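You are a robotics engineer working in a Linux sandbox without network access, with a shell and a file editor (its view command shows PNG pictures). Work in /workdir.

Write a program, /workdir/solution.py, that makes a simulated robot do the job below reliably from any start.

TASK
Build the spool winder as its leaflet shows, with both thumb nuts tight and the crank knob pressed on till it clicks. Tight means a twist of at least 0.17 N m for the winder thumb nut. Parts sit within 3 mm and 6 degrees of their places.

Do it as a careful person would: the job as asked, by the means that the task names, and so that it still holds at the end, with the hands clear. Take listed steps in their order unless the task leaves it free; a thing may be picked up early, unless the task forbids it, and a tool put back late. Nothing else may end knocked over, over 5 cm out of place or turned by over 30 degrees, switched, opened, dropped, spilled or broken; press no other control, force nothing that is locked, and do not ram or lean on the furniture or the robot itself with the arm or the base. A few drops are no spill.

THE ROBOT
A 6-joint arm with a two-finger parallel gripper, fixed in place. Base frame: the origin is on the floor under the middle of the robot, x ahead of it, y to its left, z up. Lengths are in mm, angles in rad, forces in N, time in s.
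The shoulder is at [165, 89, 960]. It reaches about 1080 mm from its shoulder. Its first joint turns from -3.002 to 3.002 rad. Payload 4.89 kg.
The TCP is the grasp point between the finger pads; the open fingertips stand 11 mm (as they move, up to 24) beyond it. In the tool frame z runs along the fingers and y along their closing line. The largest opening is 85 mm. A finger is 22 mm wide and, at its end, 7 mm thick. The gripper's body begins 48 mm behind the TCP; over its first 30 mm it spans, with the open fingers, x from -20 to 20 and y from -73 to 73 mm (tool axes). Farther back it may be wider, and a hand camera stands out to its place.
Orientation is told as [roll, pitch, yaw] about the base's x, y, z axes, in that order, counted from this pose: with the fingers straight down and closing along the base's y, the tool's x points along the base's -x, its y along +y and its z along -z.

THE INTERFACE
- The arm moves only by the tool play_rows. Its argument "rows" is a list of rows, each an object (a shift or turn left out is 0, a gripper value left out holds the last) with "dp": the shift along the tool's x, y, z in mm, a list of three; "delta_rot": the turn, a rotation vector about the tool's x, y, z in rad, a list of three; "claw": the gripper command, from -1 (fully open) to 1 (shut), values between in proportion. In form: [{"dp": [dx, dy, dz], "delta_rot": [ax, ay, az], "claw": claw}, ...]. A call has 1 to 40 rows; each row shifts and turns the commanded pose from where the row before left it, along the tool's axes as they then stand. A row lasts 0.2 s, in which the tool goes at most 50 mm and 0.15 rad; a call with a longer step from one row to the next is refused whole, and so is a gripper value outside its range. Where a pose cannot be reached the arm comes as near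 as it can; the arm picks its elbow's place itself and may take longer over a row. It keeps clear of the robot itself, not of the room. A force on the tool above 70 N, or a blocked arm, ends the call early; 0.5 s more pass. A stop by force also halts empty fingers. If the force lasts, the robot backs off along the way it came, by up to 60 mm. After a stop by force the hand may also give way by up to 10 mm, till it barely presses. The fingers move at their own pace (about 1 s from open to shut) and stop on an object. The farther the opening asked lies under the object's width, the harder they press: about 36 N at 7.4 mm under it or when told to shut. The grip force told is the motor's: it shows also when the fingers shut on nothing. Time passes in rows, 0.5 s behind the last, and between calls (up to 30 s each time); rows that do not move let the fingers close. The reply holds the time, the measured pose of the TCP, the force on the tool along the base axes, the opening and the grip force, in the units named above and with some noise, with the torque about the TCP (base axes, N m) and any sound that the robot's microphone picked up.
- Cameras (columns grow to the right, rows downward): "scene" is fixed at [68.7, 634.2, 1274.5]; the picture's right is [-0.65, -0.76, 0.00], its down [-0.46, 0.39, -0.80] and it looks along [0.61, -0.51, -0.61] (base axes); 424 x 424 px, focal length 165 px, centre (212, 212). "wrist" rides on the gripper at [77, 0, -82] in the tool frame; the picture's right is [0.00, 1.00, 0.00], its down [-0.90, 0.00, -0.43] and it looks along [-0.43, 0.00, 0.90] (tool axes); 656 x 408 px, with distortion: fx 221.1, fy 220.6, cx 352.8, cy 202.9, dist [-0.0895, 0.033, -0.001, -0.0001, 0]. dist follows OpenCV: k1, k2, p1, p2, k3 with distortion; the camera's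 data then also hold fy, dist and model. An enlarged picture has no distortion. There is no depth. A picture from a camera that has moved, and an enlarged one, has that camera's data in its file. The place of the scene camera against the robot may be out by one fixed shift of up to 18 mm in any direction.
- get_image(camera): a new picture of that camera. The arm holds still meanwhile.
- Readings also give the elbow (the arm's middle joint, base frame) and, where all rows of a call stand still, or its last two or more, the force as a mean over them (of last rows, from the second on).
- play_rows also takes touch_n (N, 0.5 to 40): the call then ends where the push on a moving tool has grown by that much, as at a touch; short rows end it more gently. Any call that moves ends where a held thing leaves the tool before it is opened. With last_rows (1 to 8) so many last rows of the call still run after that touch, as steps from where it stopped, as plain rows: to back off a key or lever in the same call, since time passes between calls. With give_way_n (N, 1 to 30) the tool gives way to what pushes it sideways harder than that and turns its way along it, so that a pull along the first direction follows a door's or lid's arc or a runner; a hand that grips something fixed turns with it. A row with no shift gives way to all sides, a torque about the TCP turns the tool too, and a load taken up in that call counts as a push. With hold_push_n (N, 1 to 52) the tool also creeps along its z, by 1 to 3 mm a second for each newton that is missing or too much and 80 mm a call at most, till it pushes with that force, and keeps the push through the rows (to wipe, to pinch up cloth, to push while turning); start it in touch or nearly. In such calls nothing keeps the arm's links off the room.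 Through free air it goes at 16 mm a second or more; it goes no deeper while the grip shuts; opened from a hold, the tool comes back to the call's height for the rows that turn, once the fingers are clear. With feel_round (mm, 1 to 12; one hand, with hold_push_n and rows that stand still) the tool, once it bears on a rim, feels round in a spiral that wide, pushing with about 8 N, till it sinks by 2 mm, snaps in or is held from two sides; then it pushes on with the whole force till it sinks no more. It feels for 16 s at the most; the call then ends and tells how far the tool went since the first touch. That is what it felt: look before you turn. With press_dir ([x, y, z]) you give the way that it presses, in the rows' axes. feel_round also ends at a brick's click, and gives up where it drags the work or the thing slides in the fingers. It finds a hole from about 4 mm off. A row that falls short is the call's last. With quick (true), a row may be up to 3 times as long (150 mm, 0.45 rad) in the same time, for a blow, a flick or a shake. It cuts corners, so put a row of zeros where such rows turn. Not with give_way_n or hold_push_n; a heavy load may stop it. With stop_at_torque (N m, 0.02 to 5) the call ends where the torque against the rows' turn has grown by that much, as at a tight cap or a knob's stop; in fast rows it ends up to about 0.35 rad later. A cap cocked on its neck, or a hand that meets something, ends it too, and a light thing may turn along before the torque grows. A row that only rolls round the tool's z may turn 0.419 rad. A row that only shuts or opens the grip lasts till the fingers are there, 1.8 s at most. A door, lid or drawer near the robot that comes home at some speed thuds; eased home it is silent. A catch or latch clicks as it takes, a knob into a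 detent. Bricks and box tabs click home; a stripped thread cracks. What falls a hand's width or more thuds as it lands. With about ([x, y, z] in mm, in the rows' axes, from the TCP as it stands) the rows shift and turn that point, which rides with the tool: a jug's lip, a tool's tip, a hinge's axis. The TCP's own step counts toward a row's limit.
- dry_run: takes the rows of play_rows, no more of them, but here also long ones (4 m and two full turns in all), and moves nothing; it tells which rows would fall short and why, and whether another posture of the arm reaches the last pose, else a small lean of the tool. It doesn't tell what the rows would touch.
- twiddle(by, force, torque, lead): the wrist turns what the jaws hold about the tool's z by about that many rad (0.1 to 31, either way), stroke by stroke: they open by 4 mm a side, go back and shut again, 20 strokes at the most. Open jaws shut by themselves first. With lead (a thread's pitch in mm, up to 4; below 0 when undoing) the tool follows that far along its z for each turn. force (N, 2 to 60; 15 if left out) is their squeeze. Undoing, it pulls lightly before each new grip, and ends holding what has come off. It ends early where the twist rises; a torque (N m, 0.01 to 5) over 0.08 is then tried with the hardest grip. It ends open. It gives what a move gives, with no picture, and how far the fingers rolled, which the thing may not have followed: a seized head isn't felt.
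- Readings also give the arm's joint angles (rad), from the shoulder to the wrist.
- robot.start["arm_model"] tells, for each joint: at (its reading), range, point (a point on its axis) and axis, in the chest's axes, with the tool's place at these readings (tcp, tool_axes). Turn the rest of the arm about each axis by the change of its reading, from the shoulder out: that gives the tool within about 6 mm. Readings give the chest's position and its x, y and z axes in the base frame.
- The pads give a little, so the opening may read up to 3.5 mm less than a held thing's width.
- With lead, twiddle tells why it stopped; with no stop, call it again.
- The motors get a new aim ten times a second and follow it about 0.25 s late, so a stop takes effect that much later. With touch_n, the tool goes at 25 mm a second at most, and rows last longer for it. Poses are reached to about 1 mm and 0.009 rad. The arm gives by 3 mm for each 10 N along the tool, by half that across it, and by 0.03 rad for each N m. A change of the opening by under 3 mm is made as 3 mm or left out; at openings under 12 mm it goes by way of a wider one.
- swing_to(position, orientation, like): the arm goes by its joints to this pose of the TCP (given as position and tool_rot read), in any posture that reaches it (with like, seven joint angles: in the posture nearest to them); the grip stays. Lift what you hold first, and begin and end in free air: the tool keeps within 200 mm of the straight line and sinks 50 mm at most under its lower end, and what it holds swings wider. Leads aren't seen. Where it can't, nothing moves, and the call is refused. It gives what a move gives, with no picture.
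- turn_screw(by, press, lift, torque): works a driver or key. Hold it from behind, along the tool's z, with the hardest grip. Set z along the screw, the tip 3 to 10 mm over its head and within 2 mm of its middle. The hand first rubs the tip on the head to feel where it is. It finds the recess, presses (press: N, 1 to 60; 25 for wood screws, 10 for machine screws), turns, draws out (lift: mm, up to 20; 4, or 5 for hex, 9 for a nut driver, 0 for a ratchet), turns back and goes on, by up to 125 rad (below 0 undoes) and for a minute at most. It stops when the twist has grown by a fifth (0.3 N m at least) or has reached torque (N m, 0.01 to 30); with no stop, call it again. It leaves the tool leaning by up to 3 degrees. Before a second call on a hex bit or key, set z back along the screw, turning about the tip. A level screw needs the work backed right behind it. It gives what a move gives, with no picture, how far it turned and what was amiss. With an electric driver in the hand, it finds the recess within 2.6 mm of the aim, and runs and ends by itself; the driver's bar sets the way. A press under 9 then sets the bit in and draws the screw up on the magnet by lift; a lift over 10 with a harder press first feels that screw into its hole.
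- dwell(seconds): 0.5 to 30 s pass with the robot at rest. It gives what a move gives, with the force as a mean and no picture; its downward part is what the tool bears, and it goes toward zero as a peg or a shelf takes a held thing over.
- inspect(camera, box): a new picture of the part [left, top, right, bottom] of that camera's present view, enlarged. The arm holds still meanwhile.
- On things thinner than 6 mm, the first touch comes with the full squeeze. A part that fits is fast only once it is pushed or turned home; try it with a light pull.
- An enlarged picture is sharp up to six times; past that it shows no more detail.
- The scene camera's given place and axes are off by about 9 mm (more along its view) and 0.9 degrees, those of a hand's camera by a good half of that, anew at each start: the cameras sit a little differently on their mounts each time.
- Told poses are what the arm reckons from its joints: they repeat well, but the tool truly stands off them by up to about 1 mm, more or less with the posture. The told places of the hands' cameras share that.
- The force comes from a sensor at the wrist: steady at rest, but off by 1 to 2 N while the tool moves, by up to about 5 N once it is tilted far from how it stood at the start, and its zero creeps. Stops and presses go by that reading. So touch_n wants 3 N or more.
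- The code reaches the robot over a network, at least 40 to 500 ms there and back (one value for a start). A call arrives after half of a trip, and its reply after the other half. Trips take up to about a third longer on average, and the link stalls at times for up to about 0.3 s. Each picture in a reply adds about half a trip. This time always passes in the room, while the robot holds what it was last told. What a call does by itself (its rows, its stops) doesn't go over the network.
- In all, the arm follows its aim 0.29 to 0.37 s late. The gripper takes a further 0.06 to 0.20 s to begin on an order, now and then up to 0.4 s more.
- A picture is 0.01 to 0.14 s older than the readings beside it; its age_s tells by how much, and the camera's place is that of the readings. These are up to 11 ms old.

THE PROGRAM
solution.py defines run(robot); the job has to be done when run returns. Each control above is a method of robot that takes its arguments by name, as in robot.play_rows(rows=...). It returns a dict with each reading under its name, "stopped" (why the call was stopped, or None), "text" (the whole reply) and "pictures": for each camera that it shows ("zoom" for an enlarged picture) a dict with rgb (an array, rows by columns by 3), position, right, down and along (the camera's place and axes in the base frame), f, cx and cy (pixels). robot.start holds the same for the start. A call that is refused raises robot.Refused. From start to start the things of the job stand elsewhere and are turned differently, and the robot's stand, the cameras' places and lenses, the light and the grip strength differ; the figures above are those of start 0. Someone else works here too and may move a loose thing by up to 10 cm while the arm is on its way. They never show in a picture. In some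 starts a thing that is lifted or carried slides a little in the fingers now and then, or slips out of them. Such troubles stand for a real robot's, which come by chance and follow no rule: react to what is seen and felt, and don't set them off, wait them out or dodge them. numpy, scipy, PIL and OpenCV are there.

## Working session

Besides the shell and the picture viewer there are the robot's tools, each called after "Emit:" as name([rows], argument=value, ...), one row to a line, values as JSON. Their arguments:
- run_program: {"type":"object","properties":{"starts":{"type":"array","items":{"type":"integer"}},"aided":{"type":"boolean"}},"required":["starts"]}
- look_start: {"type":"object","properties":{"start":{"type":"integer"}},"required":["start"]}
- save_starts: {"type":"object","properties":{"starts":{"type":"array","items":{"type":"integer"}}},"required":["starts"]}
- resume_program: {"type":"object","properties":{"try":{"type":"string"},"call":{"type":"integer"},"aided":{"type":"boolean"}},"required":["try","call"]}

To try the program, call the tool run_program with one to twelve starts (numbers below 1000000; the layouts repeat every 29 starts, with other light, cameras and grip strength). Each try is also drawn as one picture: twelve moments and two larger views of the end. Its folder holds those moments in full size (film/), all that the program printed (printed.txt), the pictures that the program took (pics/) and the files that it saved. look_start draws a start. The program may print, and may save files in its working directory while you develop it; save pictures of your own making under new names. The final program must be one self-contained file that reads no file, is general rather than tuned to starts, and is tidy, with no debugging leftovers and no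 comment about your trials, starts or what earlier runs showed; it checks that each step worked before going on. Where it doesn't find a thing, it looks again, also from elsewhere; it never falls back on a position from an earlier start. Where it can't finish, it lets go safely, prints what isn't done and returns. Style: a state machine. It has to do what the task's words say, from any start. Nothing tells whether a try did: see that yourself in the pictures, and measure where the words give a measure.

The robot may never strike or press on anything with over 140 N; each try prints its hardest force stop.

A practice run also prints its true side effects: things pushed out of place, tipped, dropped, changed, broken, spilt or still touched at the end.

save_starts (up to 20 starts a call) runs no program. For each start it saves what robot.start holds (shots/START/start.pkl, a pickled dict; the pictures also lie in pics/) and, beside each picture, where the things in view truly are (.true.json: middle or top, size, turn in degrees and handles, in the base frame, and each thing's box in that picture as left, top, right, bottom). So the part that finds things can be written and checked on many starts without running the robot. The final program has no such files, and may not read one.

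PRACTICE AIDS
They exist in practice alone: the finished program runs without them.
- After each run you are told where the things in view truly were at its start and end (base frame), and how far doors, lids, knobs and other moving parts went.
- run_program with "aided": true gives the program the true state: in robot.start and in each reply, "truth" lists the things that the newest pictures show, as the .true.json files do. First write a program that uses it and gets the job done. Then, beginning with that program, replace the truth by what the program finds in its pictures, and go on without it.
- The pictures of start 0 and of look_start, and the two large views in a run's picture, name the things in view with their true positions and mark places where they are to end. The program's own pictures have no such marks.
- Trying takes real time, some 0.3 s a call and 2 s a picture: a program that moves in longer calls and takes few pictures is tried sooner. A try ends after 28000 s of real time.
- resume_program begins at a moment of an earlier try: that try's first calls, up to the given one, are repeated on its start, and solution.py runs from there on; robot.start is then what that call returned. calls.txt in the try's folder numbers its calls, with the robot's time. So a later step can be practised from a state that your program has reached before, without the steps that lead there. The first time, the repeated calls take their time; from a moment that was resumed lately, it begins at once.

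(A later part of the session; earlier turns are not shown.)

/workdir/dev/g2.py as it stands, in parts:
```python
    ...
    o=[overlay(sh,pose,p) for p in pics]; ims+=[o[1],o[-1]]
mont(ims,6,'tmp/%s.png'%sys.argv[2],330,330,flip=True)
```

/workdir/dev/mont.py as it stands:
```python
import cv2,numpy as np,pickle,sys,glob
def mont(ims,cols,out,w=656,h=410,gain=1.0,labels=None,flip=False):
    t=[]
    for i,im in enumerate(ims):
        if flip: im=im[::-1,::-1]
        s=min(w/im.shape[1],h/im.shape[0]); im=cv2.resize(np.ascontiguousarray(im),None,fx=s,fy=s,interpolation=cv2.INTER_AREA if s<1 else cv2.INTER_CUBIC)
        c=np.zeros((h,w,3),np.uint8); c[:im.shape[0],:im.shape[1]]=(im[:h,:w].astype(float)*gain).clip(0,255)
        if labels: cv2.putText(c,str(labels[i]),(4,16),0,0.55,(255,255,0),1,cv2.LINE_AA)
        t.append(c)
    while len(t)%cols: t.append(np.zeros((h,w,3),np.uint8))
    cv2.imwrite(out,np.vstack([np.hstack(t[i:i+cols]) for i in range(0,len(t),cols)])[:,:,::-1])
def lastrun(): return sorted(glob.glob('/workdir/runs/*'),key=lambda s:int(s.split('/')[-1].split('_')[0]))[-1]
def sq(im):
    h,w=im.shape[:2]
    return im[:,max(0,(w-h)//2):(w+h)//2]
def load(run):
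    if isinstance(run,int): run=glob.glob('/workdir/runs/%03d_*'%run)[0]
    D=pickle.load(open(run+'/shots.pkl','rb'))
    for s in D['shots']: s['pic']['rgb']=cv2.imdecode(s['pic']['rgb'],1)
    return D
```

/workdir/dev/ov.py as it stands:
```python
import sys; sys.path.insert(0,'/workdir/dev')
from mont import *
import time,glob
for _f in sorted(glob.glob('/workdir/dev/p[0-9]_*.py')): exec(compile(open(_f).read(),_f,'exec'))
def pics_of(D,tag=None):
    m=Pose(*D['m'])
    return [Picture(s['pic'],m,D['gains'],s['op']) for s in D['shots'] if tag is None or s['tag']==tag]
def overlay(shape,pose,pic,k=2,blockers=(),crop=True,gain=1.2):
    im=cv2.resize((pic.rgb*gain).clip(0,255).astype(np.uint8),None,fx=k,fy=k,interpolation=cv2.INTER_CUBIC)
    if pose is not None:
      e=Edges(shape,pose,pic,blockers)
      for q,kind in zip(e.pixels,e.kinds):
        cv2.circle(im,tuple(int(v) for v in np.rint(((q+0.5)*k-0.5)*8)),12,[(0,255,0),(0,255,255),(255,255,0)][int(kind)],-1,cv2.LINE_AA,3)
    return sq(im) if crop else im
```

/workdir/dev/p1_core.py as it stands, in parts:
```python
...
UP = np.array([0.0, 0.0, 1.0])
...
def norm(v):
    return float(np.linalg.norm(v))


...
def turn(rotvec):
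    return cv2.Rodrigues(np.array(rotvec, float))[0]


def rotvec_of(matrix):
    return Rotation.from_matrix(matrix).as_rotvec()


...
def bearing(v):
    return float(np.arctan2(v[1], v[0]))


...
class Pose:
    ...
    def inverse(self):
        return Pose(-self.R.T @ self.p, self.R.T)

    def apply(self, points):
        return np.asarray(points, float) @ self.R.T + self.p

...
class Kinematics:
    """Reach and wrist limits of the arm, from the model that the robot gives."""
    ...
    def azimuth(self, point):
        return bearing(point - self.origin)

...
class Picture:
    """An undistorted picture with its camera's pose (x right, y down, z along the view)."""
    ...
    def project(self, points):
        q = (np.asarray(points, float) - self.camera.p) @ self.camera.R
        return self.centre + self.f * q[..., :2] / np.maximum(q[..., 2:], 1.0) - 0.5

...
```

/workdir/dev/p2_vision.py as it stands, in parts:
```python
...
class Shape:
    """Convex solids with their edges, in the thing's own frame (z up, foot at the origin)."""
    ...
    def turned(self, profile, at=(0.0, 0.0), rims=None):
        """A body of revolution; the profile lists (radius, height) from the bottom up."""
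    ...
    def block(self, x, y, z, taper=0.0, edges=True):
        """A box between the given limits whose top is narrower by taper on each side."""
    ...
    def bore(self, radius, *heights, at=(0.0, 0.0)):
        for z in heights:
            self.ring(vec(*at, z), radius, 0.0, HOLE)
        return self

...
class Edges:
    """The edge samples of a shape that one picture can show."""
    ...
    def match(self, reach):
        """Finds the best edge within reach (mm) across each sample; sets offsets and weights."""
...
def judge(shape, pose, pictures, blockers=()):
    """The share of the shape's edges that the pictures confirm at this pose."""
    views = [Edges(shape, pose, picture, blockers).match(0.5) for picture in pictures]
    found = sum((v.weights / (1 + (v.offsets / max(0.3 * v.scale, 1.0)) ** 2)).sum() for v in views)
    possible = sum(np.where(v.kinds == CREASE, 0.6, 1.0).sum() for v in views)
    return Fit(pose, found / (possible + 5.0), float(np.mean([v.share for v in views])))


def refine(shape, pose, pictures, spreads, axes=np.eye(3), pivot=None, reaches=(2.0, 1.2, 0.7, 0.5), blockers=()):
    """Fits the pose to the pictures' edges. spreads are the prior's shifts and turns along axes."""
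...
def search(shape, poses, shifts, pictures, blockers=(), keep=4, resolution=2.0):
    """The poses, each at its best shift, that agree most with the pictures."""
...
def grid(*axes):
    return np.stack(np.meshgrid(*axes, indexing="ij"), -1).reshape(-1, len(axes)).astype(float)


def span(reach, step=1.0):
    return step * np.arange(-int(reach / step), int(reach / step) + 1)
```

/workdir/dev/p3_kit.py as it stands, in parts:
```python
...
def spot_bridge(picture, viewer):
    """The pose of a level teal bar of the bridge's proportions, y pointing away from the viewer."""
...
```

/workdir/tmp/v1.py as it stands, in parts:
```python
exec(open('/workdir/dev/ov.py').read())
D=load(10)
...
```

View /workdir/tmp/a.png

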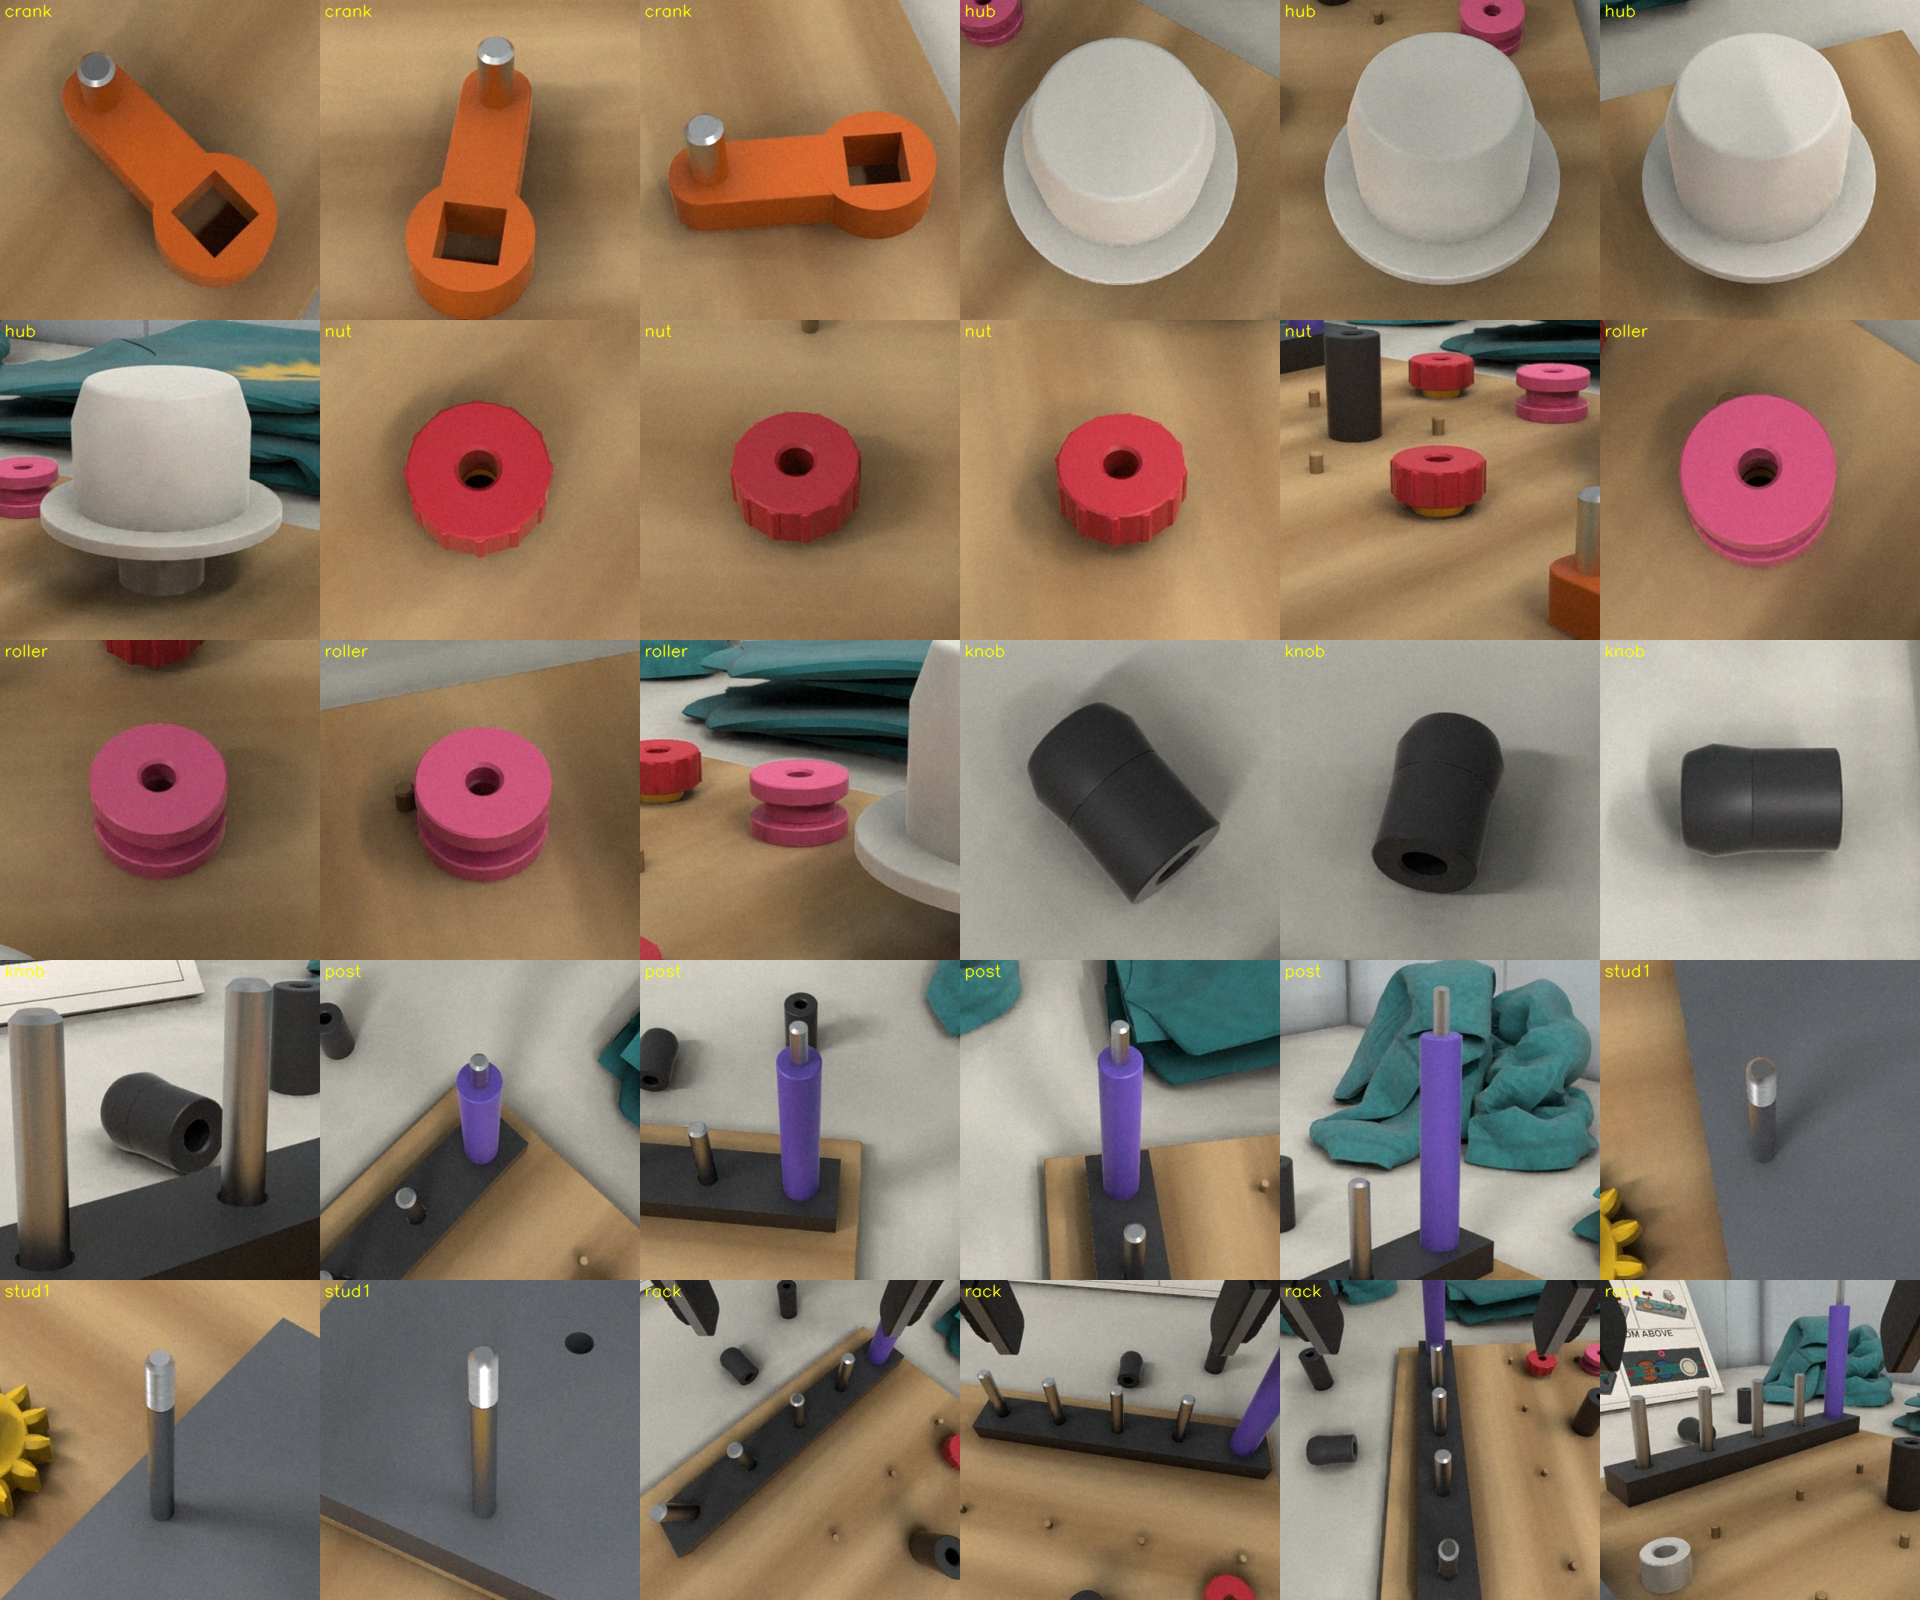

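```bash
cd /workdir && python3 -c "
import json,glob,numpy as np
t=json.load(open('shots/0/pics/000_scene.true.json'))['things']
print(t[0]); print(t[3])
from collections import defaultdict
A=defaultdict(list)
for s in range(20):
    T={}
    for x in sorted(glob.glob('shots/%d/pics/*.true.json'%s)):
        for t in json.load(open(x))['things']: T[(t['name'],tuple(t['centre']))]=t
    b=[t for t in T.values() if t['name']=='gear bridge'][0]; y=np.radians(b['yaw']); R=np.array([[np.cos(y),-np.sin(y)],[np.sin(y),np.cos(y)]])
    for t in T.values():
        uv=R.T@(np.array(t['centre'][:2])-b['centre'][:2])+[-2,-95.5]
        A[t['name']].append('%d:(%d,%d,%d|%s)'%(s,uv[0],uv[1],t['centre'][2],t.get('tilt','')))
for k,v in A.items():
    if 'axle' in k or 'bridge' in k or 'base' in k or 'post' in k: continue
    print(k,' '.join(v))
print(A.keys())
"
```

```text
{'name': 'steel axle', 'centre': [806.0, 100.0, 776.0], 'size': [8.0, 8.0, 54.0], 'yaw': -45.0, 'tilt': 0, 'foot_top_z': [749.0, 802.0]}
{'name': 'steel axle', 'centre': [895.0, 11.0, 776.0], 'size': [8.0, 8.0, 54.0], 'yaw': -45.0, 'tilt': 0, 'foot_top_z': [749.0, 802.0]}
gear spacer 0:(175,56,755|0) 0:(315,-161,755|0) 1:(17,198,746|0) 3:(-53,158,755|0) 3:(363,79,755|0) 4:(47,127,755|0) 4:(170,-167,755|0) 5:(203,198,746|0) 5:(256,-159,755|0) 6:(392,-128,755|0) 7:(124,-53,755|0) 7:(260,178,746|0) 8:(-34,125,755|0) 9:(174,-46,755|0) 9:(191,-144,755|0) 10:(-44,-139,755|0) 10:(282,218,746|0) 11:(329,162,755|0) 12:(138,-43,755|0) 12:(379,78,755|0) 13:(176,-76,755|0) 13:(270,105,755|0) 14:(233,9,755|0) 14:(224,-190,746|180) 15:(73,178,750|38) 16:(-64,154,755|0) 17:(216,-26,755|0) 17:(84,-159,755|0) 18:(155,186,749|90) 18:(370,255,746|0) 19:(193,11,755|0) 19:(194,233,746|0)
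crank gear 0:(-335,94,779|0) 1:(-358,85,779|0) 2:(-387,111,779|0) 3:(-375,112,779|0) 4:(-350,75,779|0) 5:(-373,91,779|0) 6:(-434,109,774|7) 7:(-264,64,779|0) 8:(-330,123,779|0) 9:(-398,79,779|0) 10:(-412,111,777|12) 11:(-352,117,779|0) 12:(-414,104,777|11) 13:(-356,103,779|0) 14:(-434,103,774|7) 15:(-348,89,779|0) 16:(-414,33,777|11) 17:(-357,101,779|0) 18:(-416,92,776|10) 19:(-316,113,779|0)
double gear 0:(-373,-29,765|0) 1:(-431,-46,756|0) 2:(-394,-19,765|0) 3:(-414,-23,761|19) 4:(-300,-54,765|0) 5:(-390,-63,765|0) 6:(-308,-25,765|0) 7:(-390,-19,765|0) 8:(-382,-13,765|0) 9:(-424,-54,756|0) 10:(-363,-48,765|0) 11:(-397,-46,765|0) 12:(-432,-48,756|0) 13:(-303,-14,765|0) 14:(-397,-42,765|0) 15:(-390,-41,765|0) 16:(-279,-57,765|0) 17:(-388,-35,765|0) 18:(-335,-29,765|0) 19:(-360,-51,765|0)
idler gear 0:(-196,15,759|0) 1:(-212,134,759|0) 2:(-193,122,759|0) 3:(-219,117,759|0) 4:(-248,128,759|0) 5:(-252,-44,759|0) 6:(-204,-89,759|0) 7:(-239,-101,759|0) 8:(-221,-13,759|0) 9:(-195,139,759|0) 10:(-203,129,759|0) 11:(-248,37,759|0) 12:(-255,-77,759|0) 13:(-204,98,759|0) 14:(-233,-138,759|0) 15:(-299,-107,759|0) 16:(-201,120,759|0) 17:(-230,-74,759|0) 18:(-230,19,759|0) 19:(-201,135,759|0)
spindle gear 0:(-214,-128,773|0) 1:(-285,-116,773|0) 2:(-272,-122,773|0) 3:(-279,-84,773|0) 4:(-386,-90,773|0) 5:(-224,30,773|0) 6:(-311,127,773|0) 7:(-317,-122,773|0) 8:(-248,-111,773|0) 9:(-195,40,773|0) 10:(-245,-87,773|0) 11:(-242,-93,773|0) 12:(-218,34,773|0) 13:(-283,-108,773|0) 14:(-199,117,773|0) 15:(-226,-106,773|0) 16:(-195,-72,773|0) 17:(-230,26,773|0) 18:(-302,-120,773|0) 19:(-197,-144,773|0)
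winder crank 0:(222,-128,763|0) 1:(244,79,763|0) 2:(213,-135,763|0) 3:(28,164,763|0) 4:(258,-78,763|0) 5:(238,-61,763|0) 6:(239,-103,763|0) 7:(144,194,754|0) 8:(231,-57,763|0) 9:(47,150,763|0) 10:(191,-93,763|0) 11:(200,-25,763|0) 12:(208,-111,763|0) 13:(254,-132,763|0) 14:(238,-58,763|0) 15:(237,-125,763|0) 16:(255,-136,763|0) 17:(10,164,763|0) 18:(244,-93,763|0) 19:(71,163,763|0)
spool hub 0:(334,-85,780|0) 1:(355,-40,780|0) 2:(279,-58,780|0) 3:(287,-89,780|0) 4:(264,10,780|0) 5:(335,-84,780|0) 6:(175,261,771|0) 7:(255,-167,780|0) 8:(281,-146,780|0) 9:(326,-67,780|0) 10:(360,-81,780|0) 11:(345,0,780|0) 12:(306,-156,780|0) 13:(294,5,780|0) 14:(308,-19,780|0) 15:(335,-84,780|0) 16:(350,-141,780|0) 17:(206,-147,780|0) 18:(334,-105,780|0) 19:(354,-142,780|0)
winder thumb nut 0:(259,-40,756|0) 1:(278,-163,756|0) 2:(70,154,756|0) 3:(99,178,749|20) 3:(-28,-178,751|51) 4:(-61,192,747|0) 4:(338,21,756|0) 5:(98,178,749|20) 6:(232,74,756|0) 6:(386,13,756|0) 8:(13,156,756|0) 9:(234,192,747|0) 9:(315,-159,756|0) 10:(258,-15,756|0) 10:(176,-151,756|0) 13:(-5,183,752|90) 14:(12,195,747|0) 14:(298,-154,756|0)
crank knob 0:(286,209,750|88) 1:(316,38,759|88) 6:(338,-46,759|88) 9:(193,214,750|88) 14:(301,212,750|88)
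guide roller 1:(323,-164,757|0) 2:(281,-142,757|0) 3:(244,240,748|0) 4:(376,-179,753|30) 5:(103,-178,753|31) 6:(297,-78,757|0) 8:(141,-164,757|0) 9:(342,28,757|0) 10:(295,-179,753|30) 11:(259,277,748|0) 13:(273,231,748|0) 14:(309,277,748|0) 15:(374,24,757|0) 16:(265,-11,757|0) 17:(320,178,753|28)
winder kit board 5:(0,0,751|0)
dict_keys(['steel axle', 'gear spacer', 'bridge pillar', 'crank gear', 'double gear', 'idler gear', 'spindle gear', 'gear bridge', 'winder crank', 'spool hub', 'winder thumb nut', 'crank knob', 'guide post', 'guide roller', 'winder base', 'winder kit board'])
```

```bash
cd /workdir && cat > dev/g3.py <<'E'
exec(open('/workdir/dev/ov.py').read())
D=load(10); kit=Pose(*D['kit']); B=Pose(*D['B'])
T={'crank gear':[396,454,749],'spindle gear':[323,211,749],'hub':[742,-147,749],'post':[925,-18,752],'bridge':B.apply([-2,-95.5,10]),'rack':B.apply([289,134,0])}
def sqr(s,h,w,k,H,t): return s.block((-w,w),(-w,w),(h,k)).block((-w,w),(-w,w),(k,H),t)
def bridge(L,W,H,a,b,c):
    s=Shape('teal',3).block((-L,L),(-W,W),(0,H))
    for x,r in ((-135.95,a),(135.95,a),(-75.95,b),(80.95,b),(-18.65,c),(38.65,c)): s.bore(r,H,at=(x,0))
    return s
M={
'hub':(lambda a,h,R,k,r,j,t,H:Shape('white').turned([(a,0),(a,h),(R,h),(R,k),(r,k),(r,j),(t,H)],rims=(0,2,3,4,6)),[13,19,36,23,26,50,22,61.7]),
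'post':(lambda b,r,h,p,H,c:Shape('purple').turned([(r,b),(r,h),(p,h),(p,H-1),(c,H)],rims=(0,1,2,4)),[11,7,98,3,116,2.2]),
'crank gear':(lambda h,w,k,H,t:sqr(Shape('orange').turned([(35.3,0),(35.3,10.5),(10,10.5),(10,h)],rims=(1,2,3)),h,w,k,H,t),[44.5,6.2,57.5,60,1.3]),
'spindle gear':(lambda h,w,k,H,t:sqr(Shape('green').turned([(17.3,0),(17.3,10.5),(10,10.5),(10,h)],rims=(1,2,3)),h,w,k,H,t),[32.5,6.2,45.5,48,1.3]),
'bridge':(bridge,[150,19,10,3.6,10.6,4.5]),
'rack':(lambda L,W,H:Shape('black',3).block((-L,L),(-W,W),(0,H)),[100,13,14]),
}
ims=[]
for n in sys.argv[1].split(','):
    P=np.array(T[n],float); mk,x=M[n]; x=np.array(x,float); sh=mk(*x); pics=pics_of(D,n) if n!='bridge' else sum((pics_of(D,n+k) for k in 'LMR'),[])
    if 'gear' in n: poses=[Pose(P,turn(UP*a)) for a in np.arange(15)*np.pi/30]; sp=(2,2,0,0,0,.1)
    elif n in('bridge','rack'): poses=[Pose(P,kit.R)]; sp=(2,2,0,0,0,.02)
    else: poses=[Pose(P,np.eye(3))]; sp=(2,2,0,0,0,0) if n not in('axle','post') else (2,2,0,.02,.02,0)
    g=search(sh,poses,grid(span(4,.5),span(4,.5),[0]),pics,keep=3)
    pose=max((refine(sh,q,pics,sp) for q in g),key=lambda f:f.quality).pose
    def score(x,s):
        sh=mk(*x); V=[Edges(sh,pose,p).match(s*1.5) for p in pics]
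        return sum((v.weights*np.exp(-(v.offsets/v.scale/s)**2)).sum() for v in V)/sum(len(v.weights) for v in V)
    for s,rng in ((.7,span(3 if n!='rack' else 6,.5)),(.5,span(1,.25)),(.3,span(.4,.1))):
        for k in range(len(x)):
            e=np.eye(len(x))[k]; x=x+e*max([d for d in rng if x[k]+d>0],key=lambda d:score(x+e*d,s)-1e-4*abs(d))
        pose=refine(mk(*x),pose,pics,sp).pose
    sh=mk(*x)
    print(n,x.round(2).tolist(),kit.inverse().apply(pose.p).round(2),np.degrees(rotvec_of(kit.R.T@pose.R)).round(2),round(judge(sh,pose,pics).quality,2),flush=True)
    o=[overlay(sh,pose,p,crop=n not in('rack','bridge')) for p in pics]; ims+=[o[1],o[-1]]
mont(ims,3,'tmp/%s.png'%sys.argv[2],520,480,flip=True)
E
(python3 dev/g3.py "hub,post,crank gear" a & python3 dev/g3.py "spindle gear,bridge,rack" b; wait)
```

```text
spindle gear [31.85, 6.2, 44.65, 47.55, 1.3] [-213.41 -158.08  -15.76] [  0.     0.   108.33] 0.47
hub [13.25, 20.6, 36.0, 20.6, 26.0, 50.0, 22.0, 61.2] [ 336.45 -114.75  -15.76] [ 0.    0.   45.01] 0.59
post [10.75, 7.85, 96.95, 3.1, 115.4, 2.25] [374.03 105.05 -12.76] [-3.000e-02  3.200e-01  4.501e+01] 0.51
bridge [149.85, 18.9, 9.75, 3.45, 10.6, 4.5] [  -0.55 -124.96   -5.76] [0.   0.   0.05] 0.7
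crank gear [44.25, 6.3, 57.25, 59.4, 1.4] [-333.34   64.98  -15.76] [ 0.    0.   90.36] 0.48
rack [100.0, 13.0, 13.9] [289.5  103.02 -15.76] [ 0.    0.   -0.01] 0.45
```

View /workdir/tmp/a.png

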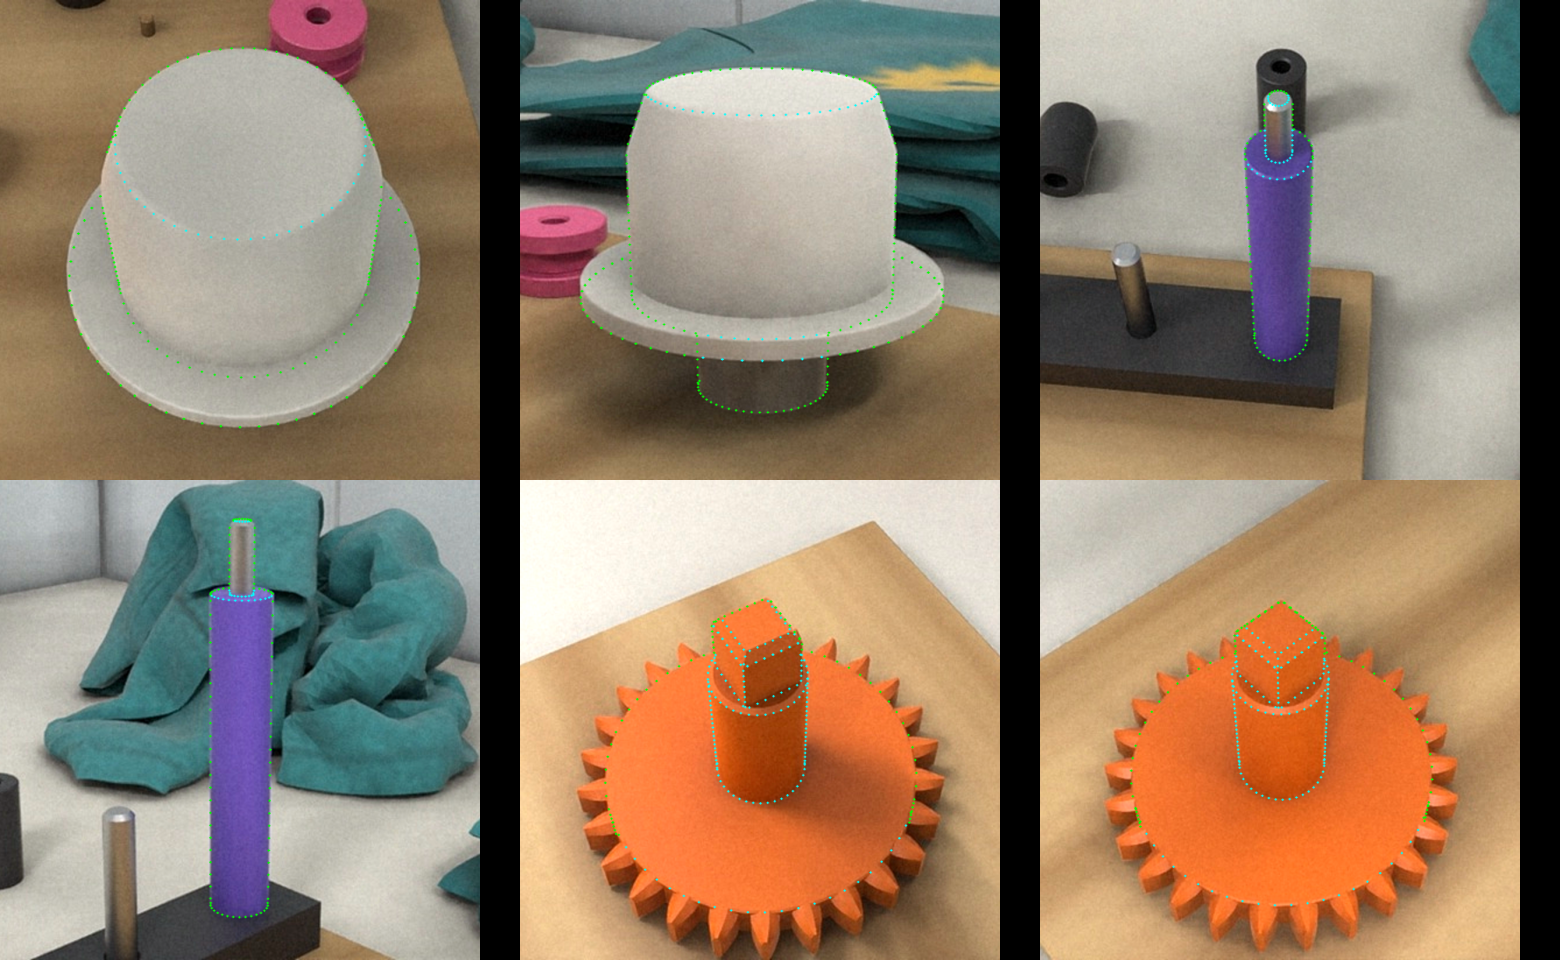

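View /workdir/tmp/b.png

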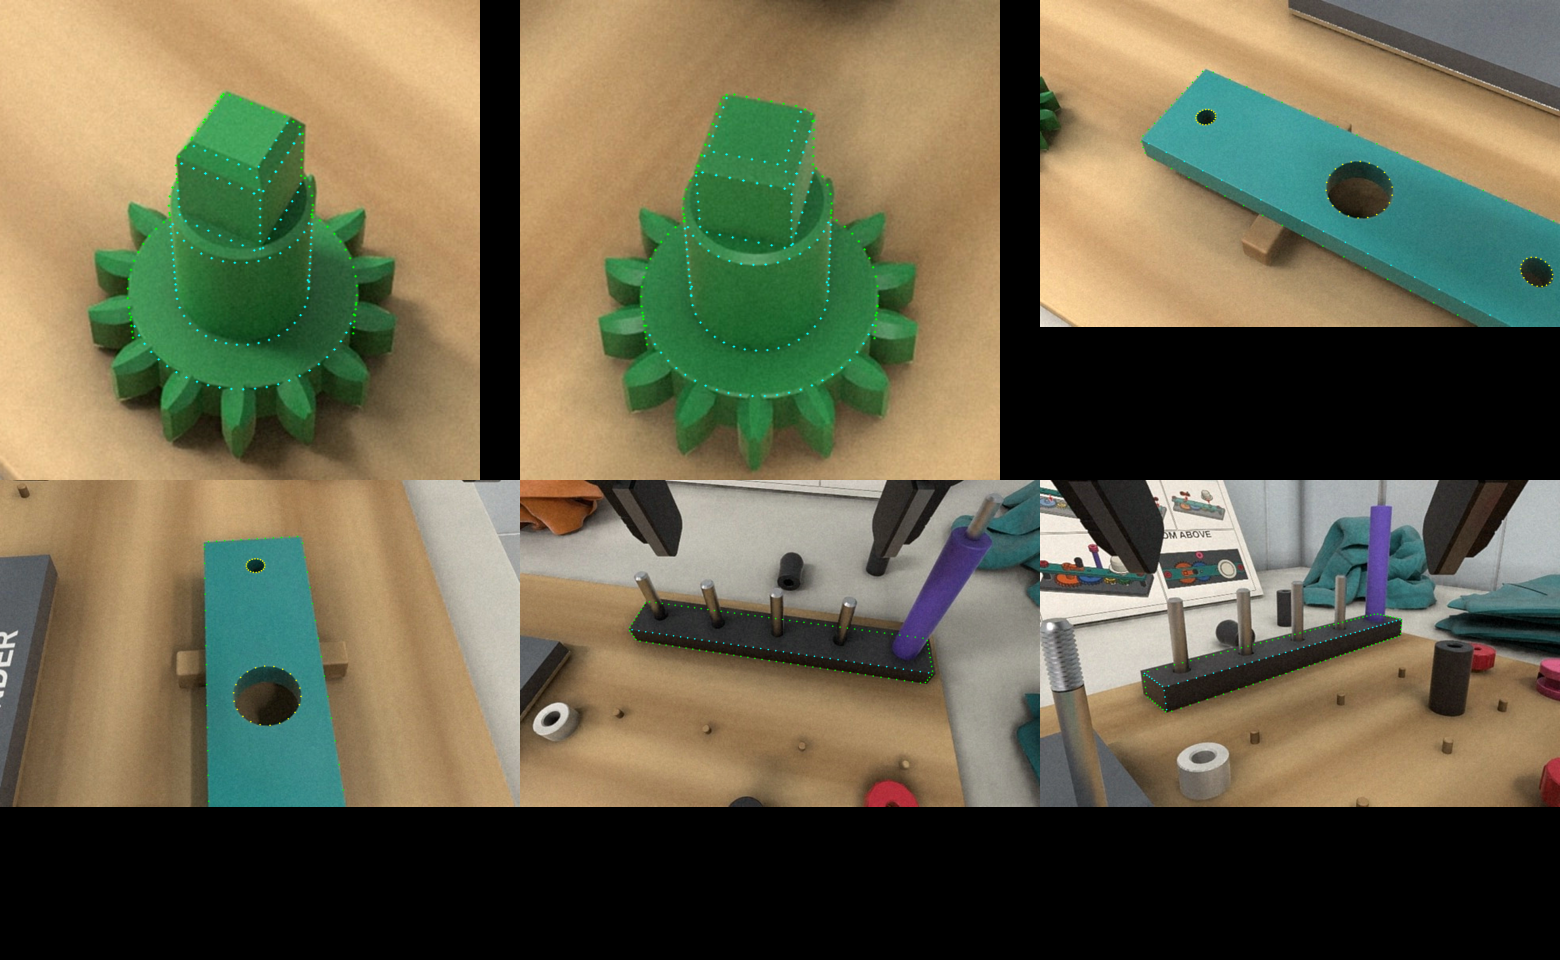

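```bash
cd /workdir && cat > tmp/t1.py <<'E'
exec(open('/workdir/dev/ov.py').read())
import json
ims=[]
for s in range(20):
    S=pickle.load(open('shots/%d/start.pkl'%s,'rb'))
    T={}
    for x in sorted(glob.glob('shots/%d/pics/*.true.json'%s)):
        for t in json.load(open(x))['things']: T[t['name']]=t
    b=T['gear bridge']; kin=Kinematics(S)
    d=dict(S['pictures']['scene']); k=3
    d['rgb']=cv2.resize(d['rgb'],None,fx=k,fy=k,interpolation=cv2.INTER_CUBIC); d['f']*=k; d['cx']*=k; d['cy']*=k
    p=Picture(d,Pose(np.zeros(3),np.eye(3)),np.ones(3),85)
    r=spot_bridge(p,kin.origin)
    c=np.array(b['centre'],float)
    print(s,np.round(p.camera.p),'start az %.0f r %.0f z %.0f'%(np.degrees(kin.azimuth(np.array(S['position']))),norm((np.array(S['position'])-kin.origin)[:2]),S['position'][2]),'bridge az %.0f r %.0f'%(np.degrees(kin.azimuth(c)),norm((c-kin.origin)[:2])),b['yaw'],None if r is None else ((r.p-c).round(),round(np.degrees(bearing(r.R[:,0])))),kin.origin.round())
    q=p.project(c).astype(int); ims.append(np.pad(d['rgb'],((300,300),(300,300),(0,0)))[q[1]:q[1]+600,q[0]:q[0]+600])
mont(ims,7,'tmp/a.png',270,270,labels=list(range(20)))
E
python3 tmp/t1.py
```

```text
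0 [  69.  634. 1274.] start az -36 r 584 z 1091 bridge az 11 r 445 -45.0 (array([-4., 16., -2.]), -45) [ 60.   0. 960.]
1 [  68.  634. 1275.] start az -16 r 469 z 1055 bridge az 14 r 487 -45.0 (array([ 28.,  -4., -29.]), -44) [ 60.  -0. 960.]
2 [ 233. -484. 1430.] start az 18 r 538 z 1038 bridge az 6 r 474 -45.0 (array([ 17.,  33., -31.]), -43) [ 60.   0. 960.]
3 [  73.  640. 1276.] start az -18 r 507 z 1044 bridge az 20 r 464 -45.0 (array([-13.,   7.,  -6.]), -44) [ 60.   0. 960.]
4 [ 224.  647. 1423.] start az 64 r 498 z 1044 bridge az 59 r 540 0.0 (array([  8., -18., -17.]), 0) [ 60.   0. 960.]
5 [ 235. -637. 1430.] start az 41 r 561 z 994 bridge az 12 r 556 -45.0 None [ 60.  -0. 960.]
6 [  57.  632. 1430.] start az -34 r 399 z 1006 bridge az 1 r 508 -45.0 None [ 60.  -0. 960.]
7 [  62.  495. 1426.] start az 22 r 504 z 1012 bridge az 54 r 568 0.0 (array([-15.,   4.,   7.]), 1) [ 60.   0. 960.]
8 [ 402. -620. 1450.] start az 64 r 500 z 1069 bridge az 51 r 528 0.0 None [ 60.  -0. 960.]
9 [  69.  490. 1272.] start az 50 r 538 z 1096 bridge az 14 r 487 -45.0 (array([10., 12., 28.]), -45) [ 60.   0. 960.]
10 [ 399. -475. 1436.] start az 92 r 436 z 1059 bridge az 47 r 561 0.0 (array([  8.,  15., -37.]), 1) [ 60.   0. 960.]
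11 [  75.  488. 1441.] start az -16 r 522 z 1050 bridge az 13 r 464 -90.0 (array([-15.,  -2.,  -5.]), -91) [ 60.   0. 960.]
12 [ 395.  495. 1424.] start az 22 r 515 z 1007 bridge az 51 r 528 0.0 None [ 60.   0. 960.]
13 [  68.  639. 1432.] start az -16 r 399 z 1060 bridge az 11 r 445 -45.0 (array([-18., -19.,  -2.]), -46) [ 60.  -0. 960.]
14 [  60. -479. 1434.] start az 56 r 569 z 1026 bridge az 20 r 464 -45.0 (array([ 7., 17., -4.]), -45) [ 60.  -0. 960.]
15 [ 225.  632. 1269.] start az 73 r 502 z 1090 bridge az 22 r 509 -45.0 (array([ 7., 11., -5.]), -45) [ 60.   0. 960.]
16 [ 238. -478. 1282.] start az 13 r 485 z 1093 bridge az 6 r 474 -45.0 (array([15., 31., -9.]), -46) [ 60.  -0. 960.]
17 [ 232.  490. 1427.] start az -0 r 500 z 1030 bridge az 22 r 509 -45.0 (array([5., 1., 5.]), -45) [ 60.  -0. 960.]
18 [ 229. -481. 1431.] start az 27 r 468 z 1022 bridge az 11 r 445 -45.0 (array([-9., 10., -9.]), -45) [ 60.   0. 960.]
19 [  60.  642. 1266.] start az 24 r 505 z 992 bridge az 59 r 540 0.0 (array([16., -3.,  2.]), 1) [ 60.   0. 960.]
```

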